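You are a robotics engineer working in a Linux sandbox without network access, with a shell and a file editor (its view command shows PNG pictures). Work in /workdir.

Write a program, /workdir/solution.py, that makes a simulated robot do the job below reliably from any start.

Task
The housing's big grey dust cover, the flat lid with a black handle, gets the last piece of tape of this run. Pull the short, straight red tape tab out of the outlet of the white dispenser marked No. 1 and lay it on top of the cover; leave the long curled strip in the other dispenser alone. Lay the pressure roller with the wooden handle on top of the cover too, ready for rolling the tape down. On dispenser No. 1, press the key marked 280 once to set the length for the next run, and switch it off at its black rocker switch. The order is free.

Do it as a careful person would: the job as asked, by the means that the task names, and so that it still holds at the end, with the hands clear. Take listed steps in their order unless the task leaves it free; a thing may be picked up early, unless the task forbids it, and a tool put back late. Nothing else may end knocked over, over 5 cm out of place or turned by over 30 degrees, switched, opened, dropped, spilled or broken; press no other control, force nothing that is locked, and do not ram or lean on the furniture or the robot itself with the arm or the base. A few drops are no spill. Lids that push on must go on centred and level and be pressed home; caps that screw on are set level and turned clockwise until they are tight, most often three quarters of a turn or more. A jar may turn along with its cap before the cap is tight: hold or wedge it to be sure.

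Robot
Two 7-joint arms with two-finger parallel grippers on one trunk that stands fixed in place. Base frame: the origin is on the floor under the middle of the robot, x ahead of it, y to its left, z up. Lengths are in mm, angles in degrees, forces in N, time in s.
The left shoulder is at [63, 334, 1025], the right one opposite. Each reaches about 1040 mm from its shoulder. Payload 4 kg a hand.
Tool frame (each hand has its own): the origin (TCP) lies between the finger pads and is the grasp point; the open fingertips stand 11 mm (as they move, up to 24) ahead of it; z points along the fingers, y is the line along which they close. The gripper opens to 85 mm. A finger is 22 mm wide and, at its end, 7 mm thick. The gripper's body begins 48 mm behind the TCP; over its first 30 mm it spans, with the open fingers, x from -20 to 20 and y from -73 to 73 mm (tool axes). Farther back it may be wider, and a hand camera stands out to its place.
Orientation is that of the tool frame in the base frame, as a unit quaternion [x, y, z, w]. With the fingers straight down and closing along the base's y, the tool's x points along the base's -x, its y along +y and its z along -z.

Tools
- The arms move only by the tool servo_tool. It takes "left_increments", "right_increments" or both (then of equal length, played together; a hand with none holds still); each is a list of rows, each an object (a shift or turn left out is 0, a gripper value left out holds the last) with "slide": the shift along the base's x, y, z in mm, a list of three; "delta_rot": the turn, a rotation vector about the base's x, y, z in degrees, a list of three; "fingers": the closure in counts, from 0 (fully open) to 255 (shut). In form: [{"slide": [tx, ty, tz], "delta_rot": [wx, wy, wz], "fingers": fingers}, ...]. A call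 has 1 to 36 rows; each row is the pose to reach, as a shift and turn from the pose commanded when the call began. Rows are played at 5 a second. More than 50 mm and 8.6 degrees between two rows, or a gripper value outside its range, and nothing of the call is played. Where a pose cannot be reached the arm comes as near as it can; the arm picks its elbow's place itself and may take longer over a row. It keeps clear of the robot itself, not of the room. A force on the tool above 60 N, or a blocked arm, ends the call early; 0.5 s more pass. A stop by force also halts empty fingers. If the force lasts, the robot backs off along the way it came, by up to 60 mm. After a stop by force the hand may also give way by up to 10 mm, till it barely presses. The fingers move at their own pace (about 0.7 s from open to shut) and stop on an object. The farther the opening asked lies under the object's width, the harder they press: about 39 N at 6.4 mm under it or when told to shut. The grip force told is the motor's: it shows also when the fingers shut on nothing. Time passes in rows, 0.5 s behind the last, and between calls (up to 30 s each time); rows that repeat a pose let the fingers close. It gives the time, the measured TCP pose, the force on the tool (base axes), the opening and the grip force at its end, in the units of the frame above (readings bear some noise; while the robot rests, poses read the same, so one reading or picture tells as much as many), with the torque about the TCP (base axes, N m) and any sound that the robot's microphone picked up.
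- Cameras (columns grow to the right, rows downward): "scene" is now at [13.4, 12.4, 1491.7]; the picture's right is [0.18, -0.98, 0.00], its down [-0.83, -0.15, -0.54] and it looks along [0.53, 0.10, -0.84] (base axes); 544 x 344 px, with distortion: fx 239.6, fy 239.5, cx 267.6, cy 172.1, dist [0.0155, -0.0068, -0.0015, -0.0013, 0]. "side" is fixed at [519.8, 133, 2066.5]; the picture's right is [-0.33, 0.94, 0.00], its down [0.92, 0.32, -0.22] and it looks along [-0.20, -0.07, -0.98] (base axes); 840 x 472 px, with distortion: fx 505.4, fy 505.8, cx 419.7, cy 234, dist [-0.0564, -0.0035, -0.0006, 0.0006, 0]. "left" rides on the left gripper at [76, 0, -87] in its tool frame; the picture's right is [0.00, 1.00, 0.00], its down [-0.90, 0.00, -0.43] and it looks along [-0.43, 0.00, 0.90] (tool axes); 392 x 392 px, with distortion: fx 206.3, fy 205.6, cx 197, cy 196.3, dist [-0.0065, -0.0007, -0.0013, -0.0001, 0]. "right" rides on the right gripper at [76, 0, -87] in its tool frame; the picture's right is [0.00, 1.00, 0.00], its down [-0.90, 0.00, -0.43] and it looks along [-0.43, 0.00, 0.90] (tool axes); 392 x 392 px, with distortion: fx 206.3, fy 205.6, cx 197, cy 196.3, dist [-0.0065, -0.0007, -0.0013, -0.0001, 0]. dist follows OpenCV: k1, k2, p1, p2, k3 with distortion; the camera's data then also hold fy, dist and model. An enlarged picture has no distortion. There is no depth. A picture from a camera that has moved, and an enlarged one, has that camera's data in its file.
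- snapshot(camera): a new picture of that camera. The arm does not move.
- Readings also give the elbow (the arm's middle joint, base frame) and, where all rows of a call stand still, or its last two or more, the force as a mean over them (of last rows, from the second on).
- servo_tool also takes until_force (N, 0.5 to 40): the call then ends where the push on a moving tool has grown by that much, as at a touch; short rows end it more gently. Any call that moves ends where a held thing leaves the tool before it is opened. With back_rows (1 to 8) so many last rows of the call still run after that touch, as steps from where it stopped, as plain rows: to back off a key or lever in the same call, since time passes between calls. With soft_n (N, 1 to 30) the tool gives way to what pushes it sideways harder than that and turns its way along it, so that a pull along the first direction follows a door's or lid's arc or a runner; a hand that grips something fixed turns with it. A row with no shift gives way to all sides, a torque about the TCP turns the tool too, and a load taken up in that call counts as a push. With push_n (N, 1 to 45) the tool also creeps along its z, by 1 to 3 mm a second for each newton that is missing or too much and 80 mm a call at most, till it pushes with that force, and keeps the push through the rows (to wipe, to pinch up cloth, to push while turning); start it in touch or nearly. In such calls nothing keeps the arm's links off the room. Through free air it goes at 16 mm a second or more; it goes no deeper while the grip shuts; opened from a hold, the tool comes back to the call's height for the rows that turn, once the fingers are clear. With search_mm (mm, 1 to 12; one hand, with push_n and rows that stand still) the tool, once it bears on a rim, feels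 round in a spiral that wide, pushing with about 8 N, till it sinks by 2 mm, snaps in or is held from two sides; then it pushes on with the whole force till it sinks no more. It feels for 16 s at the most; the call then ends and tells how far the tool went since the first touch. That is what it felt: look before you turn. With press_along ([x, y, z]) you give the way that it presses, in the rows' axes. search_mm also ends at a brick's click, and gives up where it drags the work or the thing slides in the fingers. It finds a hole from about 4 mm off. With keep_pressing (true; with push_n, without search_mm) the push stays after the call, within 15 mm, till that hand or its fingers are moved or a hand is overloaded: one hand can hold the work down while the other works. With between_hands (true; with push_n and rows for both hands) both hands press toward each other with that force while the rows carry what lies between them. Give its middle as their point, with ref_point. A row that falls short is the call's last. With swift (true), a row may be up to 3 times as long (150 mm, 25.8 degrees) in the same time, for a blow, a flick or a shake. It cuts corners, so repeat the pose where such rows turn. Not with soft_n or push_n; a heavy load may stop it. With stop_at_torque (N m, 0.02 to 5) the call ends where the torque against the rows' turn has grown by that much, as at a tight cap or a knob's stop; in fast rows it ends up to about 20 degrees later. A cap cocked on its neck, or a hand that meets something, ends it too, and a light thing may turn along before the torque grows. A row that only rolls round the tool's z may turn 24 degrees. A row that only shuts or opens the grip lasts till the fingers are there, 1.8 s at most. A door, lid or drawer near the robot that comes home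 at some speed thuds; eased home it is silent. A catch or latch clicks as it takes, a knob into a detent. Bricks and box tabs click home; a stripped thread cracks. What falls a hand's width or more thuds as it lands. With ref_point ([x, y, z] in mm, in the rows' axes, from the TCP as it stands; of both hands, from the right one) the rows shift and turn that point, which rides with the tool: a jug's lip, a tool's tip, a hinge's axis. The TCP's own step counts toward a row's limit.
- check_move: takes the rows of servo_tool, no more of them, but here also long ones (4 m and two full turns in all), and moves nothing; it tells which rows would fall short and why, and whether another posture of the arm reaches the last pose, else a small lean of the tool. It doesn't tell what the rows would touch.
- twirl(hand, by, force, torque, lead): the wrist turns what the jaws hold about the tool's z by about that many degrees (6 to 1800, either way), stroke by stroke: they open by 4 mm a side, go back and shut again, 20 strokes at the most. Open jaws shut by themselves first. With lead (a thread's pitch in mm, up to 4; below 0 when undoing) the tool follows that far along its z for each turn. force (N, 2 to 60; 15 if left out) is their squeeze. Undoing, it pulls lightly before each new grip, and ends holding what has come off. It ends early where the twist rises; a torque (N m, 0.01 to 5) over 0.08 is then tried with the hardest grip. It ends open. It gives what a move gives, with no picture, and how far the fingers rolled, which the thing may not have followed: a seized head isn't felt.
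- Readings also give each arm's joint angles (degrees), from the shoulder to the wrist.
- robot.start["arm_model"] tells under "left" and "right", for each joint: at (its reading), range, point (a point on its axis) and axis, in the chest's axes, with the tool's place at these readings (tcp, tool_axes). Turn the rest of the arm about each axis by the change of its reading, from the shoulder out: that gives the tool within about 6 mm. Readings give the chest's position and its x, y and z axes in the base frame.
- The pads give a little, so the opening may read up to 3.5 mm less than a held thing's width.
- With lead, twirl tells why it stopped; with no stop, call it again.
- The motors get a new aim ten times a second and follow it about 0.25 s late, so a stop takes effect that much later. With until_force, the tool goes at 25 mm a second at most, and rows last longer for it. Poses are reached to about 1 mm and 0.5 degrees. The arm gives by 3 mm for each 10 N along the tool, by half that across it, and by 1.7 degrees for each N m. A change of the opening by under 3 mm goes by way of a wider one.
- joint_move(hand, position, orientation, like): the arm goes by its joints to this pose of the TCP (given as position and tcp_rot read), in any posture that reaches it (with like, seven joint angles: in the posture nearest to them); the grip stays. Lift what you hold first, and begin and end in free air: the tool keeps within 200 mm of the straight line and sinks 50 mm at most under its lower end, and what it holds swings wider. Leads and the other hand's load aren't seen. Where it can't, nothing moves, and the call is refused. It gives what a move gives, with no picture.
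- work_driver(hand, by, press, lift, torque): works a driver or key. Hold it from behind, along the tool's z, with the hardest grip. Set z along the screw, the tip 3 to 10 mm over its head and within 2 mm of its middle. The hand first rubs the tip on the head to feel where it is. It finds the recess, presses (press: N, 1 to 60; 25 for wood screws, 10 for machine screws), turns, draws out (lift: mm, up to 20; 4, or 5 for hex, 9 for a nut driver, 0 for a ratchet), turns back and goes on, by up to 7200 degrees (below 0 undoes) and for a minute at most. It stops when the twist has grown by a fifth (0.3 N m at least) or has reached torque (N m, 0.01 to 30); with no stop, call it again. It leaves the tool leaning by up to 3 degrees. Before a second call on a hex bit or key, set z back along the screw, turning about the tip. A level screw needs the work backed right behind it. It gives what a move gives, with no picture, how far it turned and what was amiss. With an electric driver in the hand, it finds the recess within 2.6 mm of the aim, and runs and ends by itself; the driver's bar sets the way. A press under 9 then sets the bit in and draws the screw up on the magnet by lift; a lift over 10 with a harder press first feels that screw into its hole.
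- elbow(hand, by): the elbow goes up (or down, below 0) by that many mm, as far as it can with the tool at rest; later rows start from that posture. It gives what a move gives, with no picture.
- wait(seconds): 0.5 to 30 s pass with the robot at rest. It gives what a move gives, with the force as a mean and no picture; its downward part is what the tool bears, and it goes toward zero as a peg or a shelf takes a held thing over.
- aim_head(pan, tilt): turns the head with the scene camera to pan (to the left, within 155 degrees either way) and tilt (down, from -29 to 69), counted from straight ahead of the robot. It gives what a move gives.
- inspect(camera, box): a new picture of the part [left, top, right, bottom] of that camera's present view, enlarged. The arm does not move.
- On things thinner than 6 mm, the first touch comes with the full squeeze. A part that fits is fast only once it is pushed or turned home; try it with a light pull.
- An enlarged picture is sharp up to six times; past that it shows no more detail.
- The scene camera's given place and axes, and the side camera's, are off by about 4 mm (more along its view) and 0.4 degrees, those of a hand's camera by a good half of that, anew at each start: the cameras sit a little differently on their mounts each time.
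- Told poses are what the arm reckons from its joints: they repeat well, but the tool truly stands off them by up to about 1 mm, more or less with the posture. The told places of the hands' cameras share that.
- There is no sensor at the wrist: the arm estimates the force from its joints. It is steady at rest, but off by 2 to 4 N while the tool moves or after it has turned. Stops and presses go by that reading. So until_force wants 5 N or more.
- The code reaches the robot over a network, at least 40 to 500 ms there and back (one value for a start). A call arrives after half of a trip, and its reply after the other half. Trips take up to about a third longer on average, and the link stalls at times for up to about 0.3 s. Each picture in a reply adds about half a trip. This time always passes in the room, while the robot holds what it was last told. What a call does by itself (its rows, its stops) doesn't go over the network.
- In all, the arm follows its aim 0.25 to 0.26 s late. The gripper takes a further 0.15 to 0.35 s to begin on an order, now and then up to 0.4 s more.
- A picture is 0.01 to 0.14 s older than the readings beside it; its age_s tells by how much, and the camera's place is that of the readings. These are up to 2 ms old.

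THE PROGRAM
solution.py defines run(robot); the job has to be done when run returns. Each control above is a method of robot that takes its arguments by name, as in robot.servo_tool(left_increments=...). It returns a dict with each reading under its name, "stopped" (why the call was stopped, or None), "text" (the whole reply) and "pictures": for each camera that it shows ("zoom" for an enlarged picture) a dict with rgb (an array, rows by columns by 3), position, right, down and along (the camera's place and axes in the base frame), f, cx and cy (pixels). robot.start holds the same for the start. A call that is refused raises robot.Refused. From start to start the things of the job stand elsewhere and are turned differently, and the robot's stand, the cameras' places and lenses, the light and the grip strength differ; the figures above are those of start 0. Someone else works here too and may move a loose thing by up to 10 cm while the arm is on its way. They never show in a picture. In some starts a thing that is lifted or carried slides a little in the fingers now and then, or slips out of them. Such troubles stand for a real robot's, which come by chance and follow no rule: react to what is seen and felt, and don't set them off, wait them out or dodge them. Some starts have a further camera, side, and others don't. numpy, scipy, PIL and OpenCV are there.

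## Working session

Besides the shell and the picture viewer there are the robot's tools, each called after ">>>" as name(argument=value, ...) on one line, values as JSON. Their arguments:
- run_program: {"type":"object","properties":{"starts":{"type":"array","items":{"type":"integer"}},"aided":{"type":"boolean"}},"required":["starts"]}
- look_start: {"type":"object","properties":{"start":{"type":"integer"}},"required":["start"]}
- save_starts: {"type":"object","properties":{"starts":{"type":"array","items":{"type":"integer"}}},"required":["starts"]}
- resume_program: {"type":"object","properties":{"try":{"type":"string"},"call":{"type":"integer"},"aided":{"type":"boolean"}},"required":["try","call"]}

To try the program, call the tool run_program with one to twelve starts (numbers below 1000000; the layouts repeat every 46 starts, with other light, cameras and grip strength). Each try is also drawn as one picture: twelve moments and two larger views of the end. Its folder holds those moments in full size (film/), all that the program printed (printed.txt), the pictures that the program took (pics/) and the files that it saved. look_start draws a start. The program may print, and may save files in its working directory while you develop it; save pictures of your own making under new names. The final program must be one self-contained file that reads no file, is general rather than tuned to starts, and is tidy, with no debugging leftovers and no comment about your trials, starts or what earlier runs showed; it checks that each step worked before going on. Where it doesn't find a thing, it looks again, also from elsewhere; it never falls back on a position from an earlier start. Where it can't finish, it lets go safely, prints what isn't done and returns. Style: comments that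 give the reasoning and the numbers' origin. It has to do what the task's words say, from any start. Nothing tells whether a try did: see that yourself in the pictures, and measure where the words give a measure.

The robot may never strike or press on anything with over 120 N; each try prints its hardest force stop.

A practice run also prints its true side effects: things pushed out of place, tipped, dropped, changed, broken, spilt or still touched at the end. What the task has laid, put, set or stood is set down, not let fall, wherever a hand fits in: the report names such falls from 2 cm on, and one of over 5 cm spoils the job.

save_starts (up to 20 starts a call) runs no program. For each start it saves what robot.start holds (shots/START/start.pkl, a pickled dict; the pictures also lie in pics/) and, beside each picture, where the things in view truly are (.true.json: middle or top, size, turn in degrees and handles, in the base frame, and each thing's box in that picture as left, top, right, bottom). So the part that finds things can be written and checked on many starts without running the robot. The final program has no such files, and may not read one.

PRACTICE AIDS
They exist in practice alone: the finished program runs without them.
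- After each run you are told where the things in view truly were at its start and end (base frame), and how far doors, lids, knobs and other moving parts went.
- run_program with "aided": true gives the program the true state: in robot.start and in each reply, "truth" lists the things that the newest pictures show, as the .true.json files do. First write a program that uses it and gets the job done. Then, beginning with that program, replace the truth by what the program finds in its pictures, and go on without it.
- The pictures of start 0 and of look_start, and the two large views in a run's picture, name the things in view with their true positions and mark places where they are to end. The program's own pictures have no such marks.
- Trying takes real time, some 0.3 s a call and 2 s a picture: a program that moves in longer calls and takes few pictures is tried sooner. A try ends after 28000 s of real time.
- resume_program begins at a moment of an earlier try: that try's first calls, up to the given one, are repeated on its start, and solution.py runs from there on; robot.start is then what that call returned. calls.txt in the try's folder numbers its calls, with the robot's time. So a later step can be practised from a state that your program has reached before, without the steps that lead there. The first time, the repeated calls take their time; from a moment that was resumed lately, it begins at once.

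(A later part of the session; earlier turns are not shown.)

View /tmp/m.png

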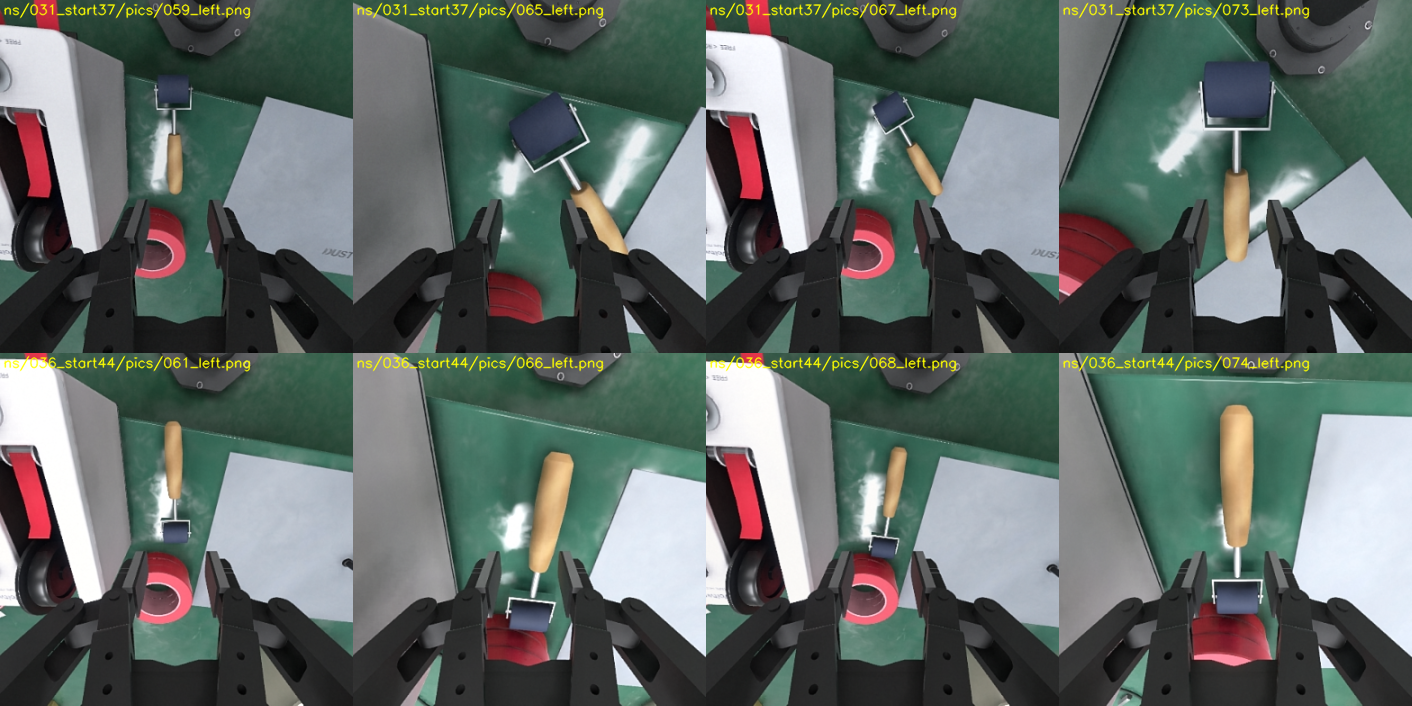

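>>> run_program(starts=[920,921,923,924,926,927,928,931,933,934], aided=false)

```text
start 920: the program ran to its end; ended at 248 s after 142 calls; force stops 0; side effects: none; picture: runs/037_start920/film.png
truly, at the start (base frame, mm): tape tab middle [361.0, -259.0, 859.0], its own corners [[330.0, -253.0, 856.0], [333.0, -273.0, 856.0], [392.0, -265.0, 860.0], [389.0, -245.0, 860.0]], 100% lying open; dust cover middle [556.0, 357.0, 806.0], turned -87.0 degrees; pressure roller middle [482.0, -105.0, 793.0], turned 0.0 degrees; first dispenser short length key middle [475.0, -302.0, 936.0], slid to -0.0 (shut 0.0, open 2.0); first dispenser power switch middle [412.0, -311.0, 939.0], turned to 7.0 degrees (shut -7.0, open 7.0); first dispenser roller knob middle [408.0, -253.0, 946.0], turned to 70.0 degrees (shut -70.0, open 70.0); first dispenser feed key middle [437.0, -307.0, 936.0], slid to -0.0 (shut 0.0, open 2.0); first dispenser tab length key middle [456.0, -305.0, 936.0], slid to -0.0 (shut 0.0, open 2.0); first dispenser long length key middle [494.0, -300.0, 936.0], slid to -0.0 (shut 0.0, open 2.0); second dispenser roller knob middle [426.0, -393.0, 946.0], turned to 70.0 degrees (shut -70.0, open 70.0); first dispenser mode switch middle [548.0, -293.0, 939.0], turned to -7.0 degrees (shut -7.0, open 7.0); first dispenser reel hub middle [565.0, -238.0, 910.0], turned to 0.0 degrees (shut 0.0, open 360.0); second dispenser power switch middle [430.0, -451.0, 939.0], turned to 7.0 degrees (shut -7.0, open 7.0); second dispenser feed key middle [455.0, -447.0, 936.0], slid to -0.0 (shut 0.0, open 2.0); first tape dispenser middle [483.0, -259.0, 857.0], turned -82.0 degrees; second dispenser tab length key middle [474.0, -445.0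, 936.0], slid to -0.0 (shut 0.0, open 2.0)
truly, at the end (base frame, mm): tape tab middle [489.0, 237.0, 784.0], its own corners [[459.0, 246.0, 784.0], [459.0, 226.0, 783.0], [519.0, 228.0, 784.0], [518.0, 248.0, 784.0]], 100% lying open; dust cover middle [556.0, 357.0, 806.0], turned -87.0 degrees; pressure roller middle [562.0, 114.0, 796.0], turned 28.0 degrees; first dispenser short length key middle [475.0, -302.0, 936.0], slid to -0.0 (shut 0.0, open 2.0); first dispenser power switch middle [412.0, -311.0, 939.0], turned to -7.0 degrees (shut -7.0, open 7.0); second dispenser roller knob middle [426.0, -393.0, 946.0], turned to 70.0 degrees (shut -70.0, open 70.0); second dispenser power switch middle [430.0, -451.0, 939.0], turned to 7.0 degrees (shut -7.0, open 7.0); second dispenser feed key middle [455.0, -447.0, 936.0], slid to -0.0 (shut 0.0, open 2.0); second dispenser tab length key middle [474.0, -445.0, 936.0], slid to -0.0 (shut 0.0, open 2.0); first dispenser feed key middle [437.0, -307.0, 936.0], slid to -0.0 (shut 0.0, open 2.0); second dispenser short length key middle [493.0, -442.0, 936.0], slid to -0.0 (shut 0.0, open 2.0); first dispenser roller knob middle [408.0, -253.0, 946.0], turned to 70.0 degrees (shut -70.0, open 70.0); first dispenser tab length key middle [456.0, -305.0, 936.0], slid to -0.0 (shut 0.0, open 2.0); second dispenser long length key middle [512.0, -440.0, 936.0], slid to -0.0 (shut 0.0, open 2.0); first dispenser long length key middle [494.0, -300.0, 936.0], slid to -0.0 (shut 0.0, open 2.0); second dispenser mode switch middle [566.0, -433.0, 939.0], turned to -7.0 degrees (shut -7.0, open 7.0)
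truly, parts that move: first dispenser short length key slides from 0 (shut) to 2 (open) mm: -0 at the start, -0 to -0 on the way, -0 at the end; first dispenser power switch turns from -7 (shut) to 7 (open) degrees: 7 at the start, -7 to 7 on the way, -7 at the end; first dispenser roller knob turns from -70 (shut) to 70 (open) degrees: 70 at the start, 70 to 70 on the way, 70 at the end; first dispenser feed key slides from 0 (shut) to 2 (open) mm: -0 at the start, -0 to -0 on the way, -0 at the end; first dispenser tab length key slides from 0 (shut) to 2 (open) mm: -0 at the start, -0 to -0 on the way, -0 at the end; first dispenser long length key slides from 0 (shut) to 2 (open) mm: -0 at the start, -0 to -0 on the way, -0 at the end; second dispenser roller knob turns from -70 (shut) to 70 (open) degrees: 70 at the start, 70 to 70 on the way, 70 at the end; first dispenser mode switch turns from -7 (shut) to 7 (open) degrees: -7 at the start, -7 to -7 on the way, -7 at the end
While trying to lay the roller on the cover: the roller has slipped.
All done.

start 921: the program ran to its end; ended at 206 s after 116 calls; force stops 0; side effects: none; picture: runs/037_start921/film.png
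truly, at the start (base frame, mm): tape tab middle [361.0, -159.0, 859.0], its own corners [[330.0, -153.0, 856.0], [333.0, -173.0, 856.0], [392.0, -165.0, 860.0], [389.0, -145.0, 860.0]], 100% lying open; dust cover middle [570.0, 400.0, 806.0], turned -90.0 degrees; pressure roller middle [471.0, 6.0, 793.0], turned -176.0 degrees; first dispenser short length key middle [475.0, -202.0, 936.0], slid to -0.0 (shut 0.0, open 2.0); first dispenser power switch middle [412.0, -211.0, 939.0], turned to 7.0 degrees (shut -7.0, open 7.0); first dispenser roller knob middle [408.0, -153.0, 946.0], turned to 70.0 degrees (shut -70.0, open 70.0); first dispenser feed key middle [437.0, -207.0, 936.0], slid to -0.0 (shut 0.0, open 2.0); first dispenser tab length key middle [456.0, -205.0, 936.0], slid to -0.0 (shut 0.0, open 2.0); second dispenser roller knob middle [426.0, -293.0, 946.0], turned to 70.0 degrees (shut -70.0, open 70.0); first dispenser long length key middle [494.0, -200.0, 936.0], slid to -0.0 (shut 0.0, open 2.0); first dispenser mode switch middle [548.0, -193.0, 939.0], turned to -7.0 degrees (shut -7.0, open 7.0); second dispenser power switch middle [430.0, -351.0, 939.0], turned to 7.0 degrees (shut -7.0, open 7.0); second dispenser feed key middle [455.0, -347.0, 936.0], slid to -0.0 (shut 0.0, open 2.0); second dispenser tab length key middle [474.0, -345.0, 936.0], slid to -0.0 (shut 0.0, open 2.0); second dispenser short length key middle [493.0, -342.0, 936.0], slid to -0.0 (shut 0.0, open 2.0); first dispenser reel hub middle [565.0, -138.0, 910.0], turned to 0.0 degrees (shut 0.0, open 360.0)
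truly, at the end (base frame, mm): tape tab middle [489.0, 287.0, 783.0], its own corners [[459.0, 297.0, 783.0], [459.0, 277.0, 783.0], [519.0, 276.0, 783.0], [519.0, 296.0, 783.0]], 100% lying open; dust cover middle [570.0, 400.0, 806.0], turned -90.0 degrees; pressure roller middle [566.0, 169.0, 796.0], turned -156.0 degrees; first dispenser short length key middle [475.0, -202.0, 936.0], slid to -0.0 (shut 0.0, open 2.0); first dispenser power switch middle [412.0, -211.0, 939.0], turned to -7.0 degrees (shut -7.0, open 7.0); second dispenser power switch middle [430.0, -351.0, 939.0], turned to 7.0 degrees (shut -7.0, open 7.0); second dispenser roller knob middle [426.0, -293.0, 946.0], turned to 70.0 degrees (shut -70.0, open 70.0); second dispenser feed key middle [455.0, -347.0, 936.0], slid to -0.0 (shut 0.0, open 2.0); second dispenser tab length key middle [474.0, -345.0, 936.0], slid to -0.0 (shut 0.0, open 2.0); second dispenser short length key middle [493.0, -342.0, 936.0], slid to -0.0 (shut 0.0, open 2.0); second dispenser long length key middle [512.0, -340.0, 936.0], slid to -0.0 (shut 0.0, open 2.0); first dispenser feed key middle [437.0, -207.0, 936.0], slid to -0.0 (shut 0.0, open 2.0); second dispenser mode switch middle [566.0, -333.0, 939.0], turned to -7.0 degrees (shut -7.0, open 7.0); first dispenser tab length key middle [456.0, -205.0, 936.0], slid to -0.0 (shut 0.0, open 2.0); first dispenser roller knob middle [408.0, -153.0, 946.0], turned to 70.0 degrees (shut -70.0, open 70.0); first dispenser long length key middle [494.0, -200.0, 936.0], slid to -0.0 (shut 0.0, open 2.0)
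truly, parts that move: first dispenser short length key slides from 0 (shut) to 2 (open) mm: -0 at the start, -0 to -0 on the way, -0 at the end; first dispenser power switch turns from -7 (shut) to 7 (open) degrees: 7 at the start, -7 to 7 on the way, -7 at the end; first dispenser roller knob turns from -70 (shut) to 70 (open) degrees: 70 at the start, 70 to 70 on the way, 70 at the end; first dispenser feed key slides from 0 (shut) to 2 (open) mm: -0 at the start, -0 to -0 on the way, -0 at the end; first dispenser tab length key slides from 0 (shut) to 2 (open) mm: -0 at the start, -0 to -0 on the way, -0 at the end; second dispenser roller knob turns from -70 (shut) to 70 (open) degrees: 70 at the start, 70 to 70 on the way, 70 at the end; first dispenser long length key slides from 0 (shut) to 2 (open) mm: -0 at the start, -0 to -0 on the way, -0 at the end; first dispenser mode switch turns from -7 (shut) to 7 (open) degrees: -7 at the start, -7 to -7 on the way, -7 at the end
All done.

start 923: the program ran to its end; ended at 216 s after 122 calls; force stops 0; side effects: none; picture: runs/037_start923/film.png
truly, at the start (base frame, mm): tape tab middle [361.0, -259.0, 859.0], its own corners [[330.0, -253.0, 856.0], [333.0, -273.0, 856.0], [392.0, -265.0, 860.0], [389.0, -245.0, 860.0]], 100% lying open; dust cover middle [525.0, 367.0, 806.0], turned 85.0 degrees; pressure roller middle [482.0, -105.0, 793.0], turned 0.0 degrees; first dispenser short length key middle [475.0, -302.0, 936.0], slid to -0.0 (shut 0.0, open 2.0); first dispenser power switch middle [412.0, -311.0, 939.0], turned to 7.0 degrees (shut -7.0, open 7.0); first dispenser roller knob middle [408.0, -253.0, 946.0], turned to 70.0 degrees (shut -70.0, open 70.0);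 first dispenser feed key middle [437.0, -307.0, 936.0], slid to -0.0 (shut 0.0, open 2.0); first dispenser tab length key middle [456.0, -305.0, 936.0], slid to -0.0 (shut 0.0, open 2.0); second dispenser roller knob middle [426.0, -393.0, 946.0], turned to 70.0 degrees (shut -70.0, open 70.0); first dispenser long length key middle [494.0, -300.0, 936.0], slid to -0.0 (shut 0.0, open 2.0); first dispenser mode switch middle [548.0, -293.0, 939.0], turned to -7.0 degrees (shut -7.0, open 7.0); second dispenser power switch middle [430.0, -451.0, 939.0], turned to 7.0 degrees (shut -7.0, open 7.0); second dispenser feed key middle [455.0, -447.0, 936.0], slid to -0.0 (shut 0.0, open 2.0); second dispenser tab length key middle [474.0, -445.0, 936.0], slid to -0.0 (shut 0.0, open 2.0); first dispenser reel hub middle [565.0, -238.0, 910.0], turned to 0.0 degrees (shut 0.0, open 360.0); second dispenser short length key middle [493.0, -442.0, 936.0], slid to -0.0 (shut 0.0, open 2.0)
truly, at the end (base frame, mm): tape tab middle [433.0, 266.0, 783.0], its own corners [[405.0, 279.0, 783.0], [403.0, 259.0, 783.0], [462.0, 254.0, 783.0], [464.0, 274.0, 783.0]], 100% lying open; dust cover middle [525.0, 367.0, 806.0], turned 85.0 degrees; pressure roller middle [493.0, 139.0, 797.0], turned 20.0 degrees; first dispenser short length key middle [475.0, -302.0, 936.0], slid to -0.0 (shut 0.0, open 2.0); first dispenser power switch middle [412.0, -311.0, 939.0], turned to -7.0 degrees (shut -7.0, open 7.0); second dispenser roller knob middle [426.0, -393.0, 946.0], turned to 70.0 degrees (shut -70.0, open 70.0); second dispenser power switch middle [430.0, -451.0, 939.0], turned to 7.0 degrees (shut -7.0, open 7.0); second dispenser feed key middle [455.0, -447.0, 936.0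], slid to -0.0 (shut 0.0, open 2.0); second dispenser tab length key middle [474.0, -445.0, 936.0], slid to -0.0 (shut 0.0, open 2.0); first dispenser feed key middle [437.0, -307.0, 936.0], slid to -0.0 (shut 0.0, open 2.0); second dispenser short length key middle [493.0, -442.0, 936.0], slid to -0.0 (shut 0.0, open 2.0); first dispenser roller knob middle [408.0, -253.0, 946.0], turned to 70.0 degrees (shut -70.0, open 70.0); first dispenser tab length key middle [456.0, -305.0, 936.0], slid to -0.0 (shut 0.0, open 2.0); second dispenser long length key middle [512.0, -440.0, 936.0], slid to -0.0 (shut 0.0, open 2.0); first dispenser long length key middle [494.0, -300.0, 936.0], slid to -0.0 (shut 0.0, open 2.0); second dispenser mode switch middle [566.0, -433.0, 939.0], turned to -7.0 degrees (shut -7.0, open 7.0)
truly, parts that move: first dispenser short length key slides from 0 (shut) to 2 (open) mm: -0 at the start, -0 to -0 on the way, -0 at the end; first dispenser power switch turns from -7 (shut) to 7 (open) degrees: 7 at the start, -7 to 7 on the way, -7 at the end; first dispenser roller knob turns from -70 (shut) to 70 (open) degrees: 70 at the start, 70 to 70 on the way, 70 at the end; first dispenser feed key slides from 0 (shut) to 2 (open) mm: -0 at the start, -0 to -0 on the way, -0 at the end; first dispenser tab length key slides from 0 (shut) to 2 (open) mm: -0 at the start, -0 to -0 on the way, -0 at the end; second dispenser roller knob turns from -70 (shut) to 70 (open) degrees: 70 at the start, 70 to 70 on the way, 70 at the end; first dispenser long length key slides from 0 (shut) to 2 (open) mm: -0 at the start, -0 to -0 on the way, -0 at the end; first dispenser mode switch turns from -7 (shut) to 7 (open) degrees: -7 at the start, -7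 to -7 on the way, -7 at the end
All done.

start 924: the program ran to its end; ended at 243 s after 116 calls; force stops 0; side effects: none; picture: runs/037_start924/film.png
truly, at the start (base frame, mm): tape tab middle [361.0, -209.0, 859.0], its own corners [[330.0, -203.0, 856.0], [333.0, -223.0, 856.0], [392.0, -215.0, 860.0], [389.0, -195.0, 860.0]], 100% lying open; dust cover middle [545.0, 385.0, 806.0], turned 86.0 degrees; pressure roller middle [482.0, -55.0, 793.0], turned 0.0 degrees; first dispenser short length key middle [475.0, -252.0, 936.0], slid to -0.0 (shut 0.0, open 2.0); first dispenser power switch middle [412.0, -261.0, 939.0], turned to 7.0 degrees (shut -7.0, open 7.0); first dispenser roller knob middle [408.0, -203.0, 946.0], turned to 70.0 degrees (shut -70.0, open 70.0); first dispenser feed key middle [437.0, -257.0, 936.0], slid to -0.0 (shut 0.0, open 2.0); first dispenser tab length key middle [456.0, -255.0, 936.0], slid to -0.0 (shut 0.0, open 2.0); second dispenser roller knob middle [426.0, -343.0, 946.0], turned to 70.0 degrees (shut -70.0, open 70.0); first dispenser long length key middle [494.0, -250.0, 936.0], slid to -0.0 (shut 0.0, open 2.0); first dispenser mode switch middle [548.0, -243.0, 939.0], turned to -7.0 degrees (shut -7.0, open 7.0); second dispenser power switch middle [430.0, -401.0, 939.0], turned to 7.0 degrees (shut -7.0, open 7.0); second dispenser feed key middle [455.0, -397.0, 936.0], slid to -0.0 (shut 0.0, open 2.0); second dispenser tab length key middle [474.0, -395.0, 936.0], slid to -0.0 (shut 0.0, open 2.0); second dispenser short length key middle [493.0, -392.0, 936.0], slid to -0.0 (shut 0.0, open 2.0); second dispenser long length key middle [512.0, -390.0, 936.0], slid to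 -0.0 (shut 0.0, open 2.0)
truly, at the end (base frame, mm): tape tab middle [444.0, 281.0, 784.0], its own corners [[415.0, 293.0, 784.0], [413.0, 274.0, 783.0], [473.0, 269.0, 784.0], [474.0, 289.0, 784.0]], 100% lying open; dust cover middle [545.0, 385.0, 806.0], turned 86.0 degrees; pressure roller middle [504.0, 155.0, 796.0], turned 21.0 degrees; first dispenser short length key middle [475.0, -252.0, 936.0], slid to -0.0 (shut 0.0, open 2.0); first dispenser power switch middle [412.0, -261.0, 939.0], turned to -7.0 degrees (shut -7.0, open 7.0); second dispenser power switch middle [430.0, -401.0, 939.0], turned to 7.0 degrees (shut -7.0, open 7.0); second dispenser roller knob middle [426.0, -343.0, 946.0], turned to 70.0 degrees (shut -70.0, open 70.0); second dispenser feed key middle [455.0, -397.0, 936.0], slid to -0.0 (shut 0.0, open 2.0); second dispenser tab length key middle [474.0, -395.0, 936.0], slid to -0.0 (shut 0.0, open 2.0); second dispenser short length key middle [493.0, -392.0, 936.0], slid to -0.0 (shut 0.0, open 2.0); second dispenser long length key middle [512.0, -390.0, 936.0], slid to -0.0 (shut 0.0, open 2.0); first dispenser feed key middle [437.0, -257.0, 936.0], slid to -0.0 (shut 0.0, open 2.0); first dispenser tab length key middle [456.0, -255.0, 936.0], slid to -0.0 (shut 0.0, open 2.0); first dispenser roller knob middle [408.0, -203.0, 946.0], turned to 70.0 degrees (shut -70.0, open 70.0); first dispenser long length key middle [494.0, -250.0, 936.0], slid to -0.0 (shut 0.0, open 2.0); second dispenser mode switch middle [566.0, -383.0, 939.0], turned to -7.0 degrees (shut -7.0, open 7.0)
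truly, parts that move: first dispenser short length key slides from 0 (shut) to 2 (open) mm: -0 at the start, -0 to -0 on the way, -0 at the end; first dispenser power switch turns from -7 (shut) to 7 (open) degrees: 7 at the start, -7 to 7 on the way, -7 at the end; first dispenser roller knob turns from -70 (shut) to 70 (open) degrees: 70 at the start, 70 to 70 on the way, 70 at the end; first dispenser feed key slides from 0 (shut) to 2 (open) mm: -0 at the start, -0 to -0 on the way, -0 at the end; first dispenser tab length key slides from 0 (shut) to 2 (open) mm: -0 at the start, -0 to -0 on the way, -0 at the end; second dispenser roller knob turns from -70 (shut) to 70 (open) degrees: 70 at the start, 70 to 70 on the way, 70 at the end; first dispenser long length key slides from 0 (shut) to 2 (open) mm: -0 at the start, -0 to -0 on the way, -0 at the end; first dispenser mode switch turns from -7 (shut) to 7 (open) degrees: -7 at the start, -7 to -7 on the way, -7 at the end
All done.

start 926: the program ran to its end; ended at 198 s after 120 calls; force stops 0; side effects: none; picture: runs/037_start926/film.png
truly, at the start (base frame, mm): tape tab middle [311.0, -259.0, 859.0], its own corners [[280.0, -253.0, 856.0], [283.0, -273.0, 856.0], [342.0, -265.0, 860.0], [339.0, -245.0, 860.0]], 100% lying open; dust cover middle [484.0, 387.0, 806.0], turned 86.0 degrees; pressure roller middle [432.0, -105.0, 793.0], turned 0.0 degrees; first dispenser short length key middle [425.0, -302.0, 936.0], slid to -0.0 (shut 0.0, open 2.0); first dispenser power switch middle [362.0, -311.0, 939.0], turned to 7.0 degrees (shut -7.0, open 7.0); first dispenser roller knob middle [358.0, -253.0, 946.0], turned to 70.0 degrees (shut -70.0, open 70.0);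 first dispenser feed key middle [387.0, -307.0, 936.0], slid to -0.0 (shut 0.0, open 2.0); first dispenser tab length key middle [406.0, -305.0, 936.0], slid to -0.0 (shut 0.0, open 2.0); first dispenser long length key middle [444.0, -300.0, 936.0], slid to -0.0 (shut 0.0, open 2.0); second dispenser roller knob middle [376.0, -393.0, 946.0], turned to 70.0 degrees (shut -70.0, open 70.0); first dispenser mode switch middle [498.0, -293.0, 939.0], turned to -7.0 degrees (shut -7.0, open 7.0); second dispenser power switch middle [380.0, -451.0, 939.0], turned to 7.0 degrees (shut -7.0, open 7.0); second dispenser feed key middle [405.0, -447.0, 936.0], slid to -0.0 (shut 0.0, open 2.0); second dispenser tab length key middle [424.0, -445.0, 936.0], slid to -0.0 (shut 0.0, open 2.0); second dispenser short length key middle [443.0, -442.0, 936.0], slid to -0.0 (shut 0.0, open 2.0); first dispenser reel hub middle [515.0, -238.0, 910.0], turned to 0.0 degrees (shut 0.0, open 360.0)
truly, at the end (base frame, mm): tape tab middle [389.0, 284.0, 784.0], its own corners [[359.0, 294.0, 783.0], [359.0, 274.0, 783.0], [419.0, 275.0, 784.0], [418.0, 294.0, 784.0]], 100% lying open; dust cover middle [484.0, 387.0, 806.0], turned 86.0 degrees; pressure roller middle [452.0, 157.0, 797.0], turned 20.0 degrees; first dispenser short length key middle [425.0, -302.0, 936.0], slid to -0.0 (shut 0.0, open 2.0); first dispenser power switch middle [362.0, -311.0, 939.0], turned to -7.0 degrees (shut -7.0, open 7.0); second dispenser roller knob middle [376.0, -393.0, 946.0], turned to 70.0 degrees (shut -70.0, open 70.0); second dispenser power switch middle [380.0, -451.0, 939.0], turned to 7.0 degrees (shut -7.0, open 7.0); second dispenser feed key middle [405.0, -447.0, 936.0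], slid to -0.0 (shut 0.0, open 2.0); second dispenser tab length key middle [424.0, -445.0, 936.0], slid to -0.0 (shut 0.0, open 2.0); second dispenser short length key middle [443.0, -442.0, 936.0], slid to -0.0 (shut 0.0, open 2.0); first dispenser feed key middle [387.0, -307.0, 936.0], slid to -0.0 (shut 0.0, open 2.0); second dispenser long length key middle [462.0, -440.0, 936.0], slid to -0.0 (shut 0.0, open 2.0); first dispenser tab length key middle [406.0, -305.0, 936.0], slid to -0.0 (shut 0.0, open 2.0); first dispenser roller knob middle [358.0, -253.0, 946.0], turned to 70.0 degrees (shut -70.0, open 70.0); first dispenser long length key middle [444.0, -300.0, 936.0], slid to -0.0 (shut 0.0, open 2.0); second dispenser mode switch middle [516.0, -433.0, 939.0], turned to -7.0 degrees (shut -7.0, open 7.0)
truly, parts that move: first dispenser short length key slides from 0 (shut) to 2 (open) mm: -0 at the start, -0 to -0 on the way, -0 at the end; first dispenser power switch turns from -7 (shut) to 7 (open) degrees: 7 at the start, -7 to 7 on the way, -7 at the end; first dispenser roller knob turns from -70 (shut) to 70 (open) degrees: 70 at the start, 70 to 70 on the way, 70 at the end; first dispenser feed key slides from 0 (shut) to 2 (open) mm: -0 at the start, -0 to -0 on the way, -0 at the end; first dispenser tab length key slides from 0 (shut) to 2 (open) mm: -0 at the start, -0 to -0 on the way, -0 at the end; first dispenser long length key slides from 0 (shut) to 2 (open) mm: -0 at the start, -0 to -0 on the way, -0 at the end; second dispenser roller knob turns from -70 (shut) to 70 (open) degrees: 70 at the start, 70 to 70 on the way, 70 at the end; first dispenser mode switch turns from -7 (shut) to 7 (open) degrees: -7 at the start, -7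 to -7 on the way, -7 at the end
All done.

start 927: the program ran to its end; ended at 197 s after 116 calls; force stops 0; side effects: none; picture: runs/037_start927/film.png
truly, at the start (base frame, mm): tape tab middle [361.0, -259.0, 859.0], its own corners [[330.0, -253.0, 856.0], [333.0, -273.0, 856.0], [392.0, -265.0, 860.0], [389.0, -245.0, 860.0]], 100% lying open; dust cover middle [554.0, 344.0, 806.0], turned 95.0 degrees; pressure roller middle [482.0, -105.0, 793.0], turned 0.0 degrees; first dispenser short length key middle [475.0, -302.0, 936.0], slid to -0.0 (shut 0.0, open 2.0); first dispenser power switch middle [412.0, -311.0, 939.0], turned to 7.0 degrees (shut -7.0, open 7.0); first dispenser roller knob middle [408.0, -253.0, 946.0], turned to 70.0 degrees (shut -70.0, open 70.0); first dispenser feed key middle [437.0, -307.0, 936.0], slid to -0.0 (shut 0.0, open 2.0); first dispenser tab length key middle [456.0, -305.0, 936.0], slid to -0.0 (shut 0.0, open 2.0); first dispenser long length key middle [494.0, -300.0, 936.0], slid to -0.0 (shut 0.0, open 2.0); second dispenser roller knob middle [426.0, -393.0, 946.0], turned to 70.0 degrees (shut -70.0, open 70.0); first dispenser mode switch middle [548.0, -293.0, 939.0], turned to -7.0 degrees (shut -7.0, open 7.0); first dispenser reel hub middle [565.0, -238.0, 910.0], turned to 0.0 degrees (shut 0.0, open 360.0); second dispenser power switch middle [430.0, -451.0, 939.0], turned to 7.0 degrees (shut -7.0, open 7.0); second dispenser feed key middle [455.0, -447.0, 936.0], slid to -0.0 (shut 0.0, open 2.0); first tape dispenser middle [483.0, -259.0, 857.0], turned -82.0 degrees; second dispenser tab length key middle [474.0, -445.0, 936.0], slid to -0.0 (shut 0.0, open 2.0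)
truly, at the end (base frame, mm): tape tab middle [483.0, 229.0, 784.0], its own corners [[453.0, 237.0, 784.0], [455.0, 217.0, 784.0], [514.0, 222.0, 784.0], [511.0, 242.0, 784.0]], 100% lying open; dust cover middle [554.0, 344.0, 806.0], turned 95.0 degrees; pressure roller middle [566.0, 114.0, 796.0], turned 29.0 degrees; first dispenser short length key middle [475.0, -302.0, 936.0], slid to -0.0 (shut 0.0, open 2.0); first dispenser power switch middle [412.0, -311.0, 939.0], turned to -7.0 degrees (shut -7.0, open 7.0); second dispenser roller knob middle [426.0, -393.0, 946.0], turned to 70.0 degrees (shut -70.0, open 70.0); second dispenser power switch middle [430.0, -451.0, 939.0], turned to 7.0 degrees (shut -7.0, open 7.0); second dispenser feed key middle [455.0, -447.0, 936.0], slid to -0.0 (shut 0.0, open 2.0); second dispenser tab length key middle [474.0, -445.0, 936.0], slid to -0.0 (shut 0.0, open 2.0); first dispenser feed key middle [437.0, -307.0, 936.0], slid to -0.0 (shut 0.0, open 2.0); second dispenser short length key middle [493.0, -442.0, 936.0], slid to -0.0 (shut 0.0, open 2.0); first dispenser roller knob middle [408.0, -253.0, 946.0], turned to 70.0 degrees (shut -70.0, open 70.0); first dispenser tab length key middle [456.0, -305.0, 936.0], slid to -0.0 (shut 0.0, open 2.0); second dispenser long length key middle [512.0, -440.0, 936.0], slid to -0.0 (shut 0.0, open 2.0); first dispenser long length key middle [494.0, -300.0, 936.0], slid to -0.0 (shut 0.0, open 2.0); second dispenser mode switch middle [566.0, -433.0, 939.0], turned to -7.0 degrees (shut -7.0, open 7.0)
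truly, parts that move: first dispenser short length key slides from 0 (shut) to 2 (open) mm: -0 at the start, -0 to -0 on the way, -0 at the end; first dispenser power switch turns from -7 (shut) to 7 (open) degrees: 7 at the start, -7 to 7 on the way, -7 at the end; first dispenser roller knob turns from -70 (shut) to 70 (open) degrees: 70 at the start, 70 to 70 on the way, 70 at the end; first dispenser feed key slides from 0 (shut) to 2 (open) mm: -0 at the start, -0 to -0 on the way, -0 at the end; first dispenser tab length key slides from 0 (shut) to 2 (open) mm: -0 at the start, -0 to -0 on the way, -0 at the end; first dispenser long length key slides from 0 (shut) to 2 (open) mm: -0 at the start, -0 to -0 on the way, -0 at the end; second dispenser roller knob turns from -70 (shut) to 70 (open) degrees: 70 at the start, 70 to 70 on the way, 70 at the end; first dispenser mode switch turns from -7 (shut) to 7 (open) degrees: -7 at the start, -7 to -7 on the way, -7 at the end
All done.

start 928: the program ran to its end; ended at 261 s after 142 calls; force stops 0; side effects: none; picture: runs/037_start928/film.png
truly, at the start (base frame, mm): tape tab middle [361.0, -209.0, 859.0], its own corners [[330.0, -203.0, 856.0], [333.0, -223.0, 856.0], [392.0, -215.0, 860.0], [389.0, -195.0, 860.0]], 100% lying open; dust cover middle [532.0, 391.0, 806.0], turned 84.0 degrees; pressure roller middle [482.0, -55.0, 793.0], turned 0.0 degrees; first dispenser short length key middle [475.0, -252.0, 936.0], slid to -0.0 (shut 0.0, open 2.0); first dispenser power switch middle [412.0, -261.0, 939.0], turned to 7.0 degrees (shut -7.0, open 7.0); first dispenser roller knob middle [408.0, -203.0, 946.0], turned to 70.0 degrees (shut -70.0, open 70.0);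 first dispenser feed key middle [437.0, -257.0, 936.0], slid to -0.0 (shut 0.0, open 2.0); first dispenser tab length key middle [456.0, -255.0, 936.0], slid to -0.0 (shut 0.0, open 2.0); second dispenser roller knob middle [426.0, -343.0, 946.0], turned to 70.0 degrees (shut -70.0, open 70.0); first dispenser long length key middle [494.0, -250.0, 936.0], slid to -0.0 (shut 0.0, open 2.0); first dispenser mode switch middle [548.0, -243.0, 939.0], turned to -7.0 degrees (shut -7.0, open 7.0); second dispenser power switch middle [430.0, -401.0, 939.0], turned to 7.0 degrees (shut -7.0, open 7.0); second dispenser feed key middle [455.0, -397.0, 936.0], slid to -0.0 (shut 0.0, open 2.0); second dispenser tab length key middle [474.0, -395.0, 936.0], slid to -0.0 (shut 0.0, open 2.0); second dispenser short length key middle [493.0, -392.0, 936.0], slid to -0.0 (shut 0.0, open 2.0); first dispenser reel hub middle [565.0, -188.0, 910.0], turned to 0.0 degrees (shut 0.0, open 360.0)
truly, at the end (base frame, mm): tape tab middle [425.0, 284.0, 783.0], its own corners [[398.0, 298.0, 783.0], [395.0, 279.0, 783.0], [453.0, 270.0, 783.0], [456.0, 290.0, 783.0]], 100% lying open; dust cover middle [532.0, 391.0, 806.0], turned 84.0 degrees; pressure roller middle [484.0, 160.0, 797.0], turned 20.0 degrees; first dispenser short length key middle [475.0, -252.0, 936.0], slid to -0.0 (shut 0.0, open 2.0); first dispenser power switch middle [412.0, -261.0, 939.0], turned to -7.0 degrees (shut -7.0, open 7.0); second dispenser power switch middle [430.0, -401.0, 939.0], turned to 7.0 degrees (shut -7.0, open 7.0); second dispenser roller knob middle [426.0, -343.0, 946.0], turned to 70.0 degrees (shut -70.0, open 70.0); second dispenser feed key middle [455.0, -397.0, 936.0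], slid to -0.0 (shut 0.0, open 2.0); second dispenser tab length key middle [474.0, -395.0, 936.0], slid to -0.0 (shut 0.0, open 2.0); second dispenser short length key middle [493.0, -392.0, 936.0], slid to -0.0 (shut 0.0, open 2.0); second dispenser long length key middle [512.0, -390.0, 936.0], slid to -0.0 (shut 0.0, open 2.0); first dispenser feed key middle [437.0, -257.0, 936.0], slid to -0.0 (shut 0.0, open 2.0); first dispenser tab length key middle [456.0, -255.0, 936.0], slid to -0.0 (shut 0.0, open 2.0); first dispenser roller knob middle [408.0, -203.0, 946.0], turned to 70.0 degrees (shut -70.0, open 70.0); second dispenser mode switch middle [566.0, -383.0, 939.0], turned to -7.0 degrees (shut -7.0, open 7.0); first dispenser long length key middle [494.0, -250.0, 936.0], slid to -0.0 (shut 0.0, open 2.0)
truly, parts that move: first dispenser short length key slides from 0 (shut) to 2 (open) mm: -0 at the start, -0 to -0 on the way, -0 at the end; first dispenser power switch turns from -7 (shut) to 7 (open) degrees: 7 at the start, -7 to 7 on the way, -7 at the end; first dispenser roller knob turns from -70 (shut) to 70 (open) degrees: 70 at the start, 70 to 70 on the way, 70 at the end; first dispenser feed key slides from 0 (shut) to 2 (open) mm: -0 at the start, -0 to -0 on the way, -0 at the end; first dispenser tab length key slides from 0 (shut) to 2 (open) mm: -0 at the start, -0 to -0 on the way, -0 at the end; second dispenser roller knob turns from -70 (shut) to 70 (open) degrees: 70 at the start, 70 to 70 on the way, 70 at the end; first dispenser long length key slides from 0 (shut) to 2 (open) mm: -0 at the start, -0 to -0 on the way, -0 at the end; first dispenser mode switch turns from -7 (shut) to 7 (open) degrees: -7 at the start, -7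 to -7 on the way, -7 at the end
While trying to lay the roller on the cover: the roller has slipped.
All done.

start 931: the program ran to its end; ended at 204 s after 116 calls; force stops 0; side effects: none; picture: runs/037_start931/film.png
truly, at the start (base frame, mm): tape tab middle [361.0, -259.0, 859.0], its own corners [[330.0, -253.0, 856.0], [333.0, -273.0, 856.0], [392.0, -265.0, 860.0], [389.0, -245.0, 860.0]], 100% lying open; dust cover middle [542.0, 347.0, 806.0], turned 85.0 degrees; pressure roller middle [482.0, -105.0, 793.0], turned 0.0 degrees; first dispenser short length key middle [475.0, -302.0, 936.0], slid to -0.0 (shut 0.0, open 2.0); first dispenser power switch middle [412.0, -311.0, 939.0], turned to 7.0 degrees (shut -7.0, open 7.0); first dispenser roller knob middle [408.0, -253.0, 946.0], turned to 70.0 degrees (shut -70.0, open 70.0); first dispenser feed key middle [437.0, -307.0, 936.0], slid to -0.0 (shut 0.0, open 2.0); first dispenser tab length key middle [456.0, -305.0, 936.0], slid to -0.0 (shut 0.0, open 2.0); first dispenser long length key middle [494.0, -300.0, 936.0], slid to -0.0 (shut 0.0, open 2.0); first dispenser mode switch middle [548.0, -293.0, 939.0], turned to -7.0 degrees (shut -7.0, open 7.0); second dispenser roller knob middle [426.0, -393.0, 946.0], turned to 70.0 degrees (shut -70.0, open 70.0); first dispenser reel hub middle [565.0, -238.0, 910.0], turned to 0.0 degrees (shut 0.0, open 360.0); second dispenser power switch middle [430.0, -451.0, 939.0], turned to 7.0 degrees (shut -7.0, open 7.0); first tape dispenser middle [483.0, -259.0, 857.0], turned -82.0 degrees; second dispenser feed key middle [455.0, -447.0, 936.0], slid to -0.0 (shut 0.0, open 2.0); second dispenser tab length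 key middle [474.0, -445.0, 936.0], slid to -0.0 (shut 0.0, open 2.0)
truly, at the end (base frame, mm): tape tab middle [451.0, 254.0, 784.0], its own corners [[422.0, 266.0, 784.0], [421.0, 247.0, 783.0], [480.0, 242.0, 784.0], [481.0, 262.0, 784.0]], 100% lying open; dust cover middle [542.0, 347.0, 806.0], turned 85.0 degrees; pressure roller middle [513.0, 130.0, 796.0], turned 19.0 degrees; first dispenser short length key middle [475.0, -302.0, 936.0], slid to -0.0 (shut 0.0, open 2.0); first dispenser power switch middle [412.0, -311.0, 939.0], turned to -7.0 degrees (shut -7.0, open 7.0); second dispenser roller knob middle [426.0, -393.0, 946.0], turned to 70.0 degrees (shut -70.0, open 70.0); second dispenser power switch middle [430.0, -451.0, 939.0], turned to 7.0 degrees (shut -7.0, open 7.0); second dispenser feed key middle [455.0, -447.0, 936.0], slid to -0.0 (shut 0.0, open 2.0); second dispenser tab length key middle [474.0, -445.0, 936.0], slid to -0.0 (shut 0.0, open 2.0); first dispenser feed key middle [437.0, -307.0, 936.0], slid to -0.0 (shut 0.0, open 2.0); second dispenser short length key middle [493.0, -442.0, 936.0], slid to -0.0 (shut 0.0, open 2.0); first dispenser roller knob middle [408.0, -253.0, 946.0], turned to 70.0 degrees (shut -70.0, open 70.0); first dispenser tab length key middle [456.0, -305.0, 936.0], slid to -0.0 (shut 0.0, open 2.0); second dispenser long length key middle [512.0, -440.0, 936.0], slid to -0.0 (shut 0.0, open 2.0); first dispenser long length key middle [494.0, -300.0, 936.0], slid to -0.0 (shut 0.0, open 2.0); second dispenser mode switch middle [566.0, -433.0, 939.0], turned to -7.0 degrees (shut -7.0, open 7.0)
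truly, parts that move: first dispenser short length key slides from 0 (shut) to 2 (open) mm: -0 at the start, -0 to -0 on the way, -0 at the end; first dispenser power switch turns from -7 (shut) to 7 (open) degrees: 7 at the start, -7 to 7 on the way, -7 at the end; first dispenser roller knob turns from -70 (shut) to 70 (open) degrees: 70 at the start, 70 to 70 on the way, 70 at the end; first dispenser feed key slides from 0 (shut) to 2 (open) mm: -0 at the start, -0 to -0 on the way, -0 at the end; first dispenser tab length key slides from 0 (shut) to 2 (open) mm: -0 at the start, -0 to -0 on the way, -0 at the end; first dispenser long length key slides from 0 (shut) to 2 (open) mm: -0 at the start, -0 to -0 on the way, -0 at the end; first dispenser mode switch turns from -7 (shut) to 7 (open) degrees: -7 at the start, -7 to -7 on the way, -7 at the end; second dispenser roller knob turns from -70 (shut) to 70 (open) degrees: 70 at the start, 70 to 70 on the way, 70 at the end
All done.

start 933: the program ran to its end; ended at 213 s after 116 calls; force stops 0; side effects: none; picture: runs/037_start933/film.png
truly, at the start (base frame, mm): tape tab middle [361.0, -159.0, 859.0], its own corners [[330.0, -153.0, 856.0], [333.0, -173.0, 856.0], [392.0, -165.0, 860.0], [389.0, -145.0, 860.0]], 100% lying open; dust cover middle [570.0, 400.0, 806.0], turned -90.0 degrees; pressure roller middle [448.0, -1.0, 789.0], turned 174.0 degrees; first dispenser short length key middle [475.0, -202.0, 936.0], slid to -0.0 (shut 0.0, open 2.0); first dispenser power switch middle [412.0, -211.0, 939.0], turned to 7.0 degrees (shut -7.0, open 7.0); first dispenser roller knob middle [408.0, -153.0, 946.0], turned to 70.0 degrees (shut -70.0, open 70.0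); first dispenser feed key middle [437.0, -207.0, 936.0], slid to -0.0 (shut 0.0, open 2.0); first dispenser tab length key middle [456.0, -205.0, 936.0], slid to -0.0 (shut 0.0, open 2.0); first dispenser long length key middle [494.0, -200.0, 936.0], slid to -0.0 (shut 0.0, open 2.0); second dispenser roller knob middle [426.0, -293.0, 946.0], turned to 70.0 degrees (shut -70.0, open 70.0); first dispenser mode switch middle [548.0, -193.0, 939.0], turned to -7.0 degrees (shut -7.0, open 7.0); second dispenser power switch middle [430.0, -351.0, 939.0], turned to 7.0 degrees (shut -7.0, open 7.0); first dispenser reel hub middle [565.0, -138.0, 910.0], turned to 0.0 degrees (shut 0.0, open 360.0); second dispenser feed key middle [455.0, -347.0, 936.0], slid to -0.0 (shut 0.0, open 2.0); second dispenser tab length key middle [474.0, -345.0, 936.0], slid to -0.0 (shut 0.0, open 2.0); second dispenser short length key middle [493.0, -342.0, 936.0], slid to -0.0 (shut 0.0, open 2.0)
truly, at the end (base frame, mm): tape tab middle [484.0, 294.0, 783.0], its own corners [[455.0, 307.0, 783.0], [455.0, 287.0, 783.0], [512.0, 281.0, 783.0], [514.0, 301.0, 783.0]], 100% lying open; dust cover middle [570.0, 400.0, 806.0], turned -90.0 degrees; pressure roller middle [566.0, 178.0, 796.0], turned -156.0 degrees; first dispenser short length key middle [475.0, -202.0, 936.0], slid to -0.0 (shut 0.0, open 2.0); first dispenser power switch middle [412.0, -211.0, 939.0], turned to -7.0 degrees (shut -7.0, open 7.0); second dispenser power switch middle [430.0, -351.0, 939.0], turned to 7.0 degrees (shut -7.0, open 7.0); second dispenser roller knob middle [426.0, -293.0, 946.0], turned to 70.0 degrees (shut -70.0, open 70.0); second dispenser feed key middle [455.0, -347.0,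 936.0], slid to -0.0 (shut 0.0, open 2.0); second dispenser tab length key middle [474.0, -345.0, 936.0], slid to -0.0 (shut 0.0, open 2.0); second dispenser short length key middle [493.0, -342.0, 936.0], slid to -0.0 (shut 0.0, open 2.0); second dispenser long length key middle [512.0, -340.0, 936.0], slid to -0.0 (shut 0.0, open 2.0); first dispenser feed key middle [437.0, -207.0, 936.0], slid to -0.0 (shut 0.0, open 2.0); second dispenser mode switch middle [566.0, -333.0, 939.0], turned to -7.0 degrees (shut -7.0, open 7.0); first dispenser tab length key middle [456.0, -205.0, 936.0], slid to -0.0 (shut 0.0, open 2.0); first dispenser roller knob middle [408.0, -153.0, 946.0], turned to 70.0 degrees (shut -70.0, open 70.0); first dispenser long length key middle [494.0, -200.0, 936.0], slid to -0.0 (shut 0.0, open 2.0)
truly, parts that move: first dispenser short length key slides from 0 (shut) to 2 (open) mm: -0 at the start, -0 to -0 on the way, -0 at the end; first dispenser power switch turns from -7 (shut) to 7 (open) degrees: 7 at the start, -7 to 7 on the way, -7 at the end; first dispenser roller knob turns from -70 (shut) to 70 (open) degrees: 70 at the start, 70 to 70 on the way, 70 at the end; first dispenser feed key slides from 0 (shut) to 2 (open) mm: -0 at the start, -0 to -0 on the way, -0 at the end; first dispenser tab length key slides from 0 (shut) to 2 (open) mm: -0 at the start, -0 to -0 on the way, -0 at the end; first dispenser long length key slides from 0 (shut) to 2 (open) mm: -0 at the start, -0 to -0 on the way, -0 at the end; second dispenser roller knob turns from -70 (shut) to 70 (open) degrees: 70 at the start, 70 to 70 on the way, 70 at the end; first dispenser mode switch turns from -7 (shut) to 7 (open) degrees: -7 at the start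, -7 to -7 on the way, -7 at the end
All done.

start 934: the program ran to its end; ended at 557 s after 343 calls; force stops 0; side effects: none; picture: runs/037_start934/film.png
truly, at the start (base frame, mm): tape tab middle [411.0, -209.0, 859.0], its own corners [[380.0, -203.0, 856.0], [383.0, -223.0, 856.0], [442.0, -215.0, 860.0], [439.0, -195.0, 860.0]], 100% lying open; dust cover middle [620.0, 350.0, 806.0], turned -90.0 degrees; pressure roller middle [500.0, -59.0, 789.0], turned 178.0 degrees; first dispenser short length key middle [525.0, -252.0, 936.0], slid to -0.0 (shut 0.0, open 2.0); first dispenser power switch middle [462.0, -261.0, 939.0], turned to 7.0 degrees (shut -7.0, open 7.0); first dispenser roller knob middle [458.0, -203.0, 946.0], turned to 70.0 degrees (shut -70.0, open 70.0); first dispenser feed key middle [487.0, -257.0, 936.0], slid to -0.0 (shut 0.0, open 2.0); first dispenser tab length key middle [506.0, -255.0, 936.0], slid to -0.0 (shut 0.0, open 2.0); second dispenser roller knob middle [476.0, -343.0, 946.0], turned to 70.0 degrees (shut -70.0, open 70.0); first dispenser long length key middle [544.0, -250.0, 936.0], slid to -0.0 (shut 0.0, open 2.0); first dispenser mode switch middle [598.0, -243.0, 939.0], turned to -7.0 degrees (shut -7.0, open 7.0); second dispenser power switch middle [480.0, -401.0, 939.0], turned to 7.0 degrees (shut -7.0, open 7.0); second dispenser feed key middle [505.0, -397.0, 936.0], slid to -0.0 (shut 0.0, open 2.0); second dispenser tab length key middle [524.0, -395.0, 936.0], slid to -0.0 (shut 0.0, open 2.0); second dispenser short length key middle [543.0, -392.0, 936.0], slid to -0.0 (shut 0.0, open 2.0); first dispenser reel hub middle [615.0, -188.0, 910.0], turned to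 0.0 degrees (shut 0.0, open 360.0)
truly, at the end (base frame, mm): tape tab middle [524.0, 238.0, 783.0], its own corners [[494.0, 248.0, 784.0], [495.0, 228.0, 783.0], [554.0, 227.0, 783.0], [554.0, 247.0, 783.0]], 100% lying open; dust cover middle [620.0, 350.0, 806.0], turned -90.0 degrees; pressure roller middle [500.0, -59.0, 789.0], turned 178.0 degrees; first dispenser short length key middle [525.0, -252.0, 936.0], slid to -0.0 (shut 0.0, open 2.0); first dispenser power switch middle [462.0, -261.0, 939.0], turned to -7.0 degrees (shut -7.0, open 7.0); second dispenser power switch middle [480.0, -401.0, 939.0], turned to 7.0 degrees (shut -7.0, open 7.0); second dispenser roller knob middle [476.0, -343.0, 946.0], turned to 70.0 degrees (shut -70.0, open 70.0); second dispenser feed key middle [505.0, -397.0, 936.0], slid to -0.0 (shut 0.0, open 2.0); second dispenser tab length key middle [524.0, -395.0, 936.0], slid to -0.0 (shut 0.0, open 2.0); second dispenser short length key middle [543.0, -392.0, 936.0], slid to -0.0 (shut 0.0, open 2.0); first dispenser feed key middle [487.0, -257.0, 936.0], slid to -0.0 (shut 0.0, open 2.0); second dispenser long length key middle [562.0, -390.0, 936.0], slid to -0.0 (shut 0.0, open 2.0); first dispenser roller knob middle [458.0, -203.0, 946.0], turned to 70.0 degrees (shut -70.0, open 70.0); first dispenser tab length key middle [506.0, -255.0, 936.0], slid to -0.0 (shut 0.0, open 2.0); first dispenser long length key middle [544.0, -250.0, 936.0], slid to -0.0 (shut 0.0, open 2.0); second dispenser mode switch middle [616.0, -383.0, 939.0], turned to -7.0 degrees (shut -7.0, open 7.0)
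truly, parts that move: first dispenser short length key slides from 0 (shut) to 2 (open) mm: -0 at the start, -0 to -0 on the way, -0 at the end; first dispenser power switch turns from -7 (shut) to 7 (open) degrees: 7 at the start, -7 to 7 on the way, -7 at the end; first dispenser roller knob turns from -70 (shut) to 70 (open) degrees: 70 at the start, 70 to 70 on the way, 70 at the end; first dispenser feed key slides from 0 (shut) to 2 (open) mm: -0 at the start, -0 to -0 on the way, -0 at the end; first dispenser tab length key slides from 0 (shut) to 2 (open) mm: -0 at the start, -0 to -0 on the way, -0 at the end; second dispenser roller knob turns from -70 (shut) to 70 (open) degrees: 70 at the start, 70 to 70 on the way, 70 at the end; first dispenser long length key slides from 0 (shut) to 2 (open) mm: -0 at the start, -0 to -0 on the way, -0 at the end; first dispenser mode switch turns from -7 (shut) to 7 (open) degrees: -7 at the start, -7 to -7 on the way, -7 at the end
While trying to lay the roller on the cover: the roller doesn't stay where it is.
While trying to lay the roller on the cover: the roller doesn't stay where it is.
While trying to lay the roller on the cover: the roller doesn't stay where it is.
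While trying to lay the roller on the cover: the roller doesn't stay where it is.
While trying to lay the roller on the cover: the roller doesn't stay where it is.
While trying to lay the roller on the cover: the roller doesn't stay where it is.
While trying to lay the roller on the cover: the roller doesn't stay where it is.
While trying to lay the roller on the cover: the roller doesn't stay where it is.
Not done: lay the roller on the cover.
```

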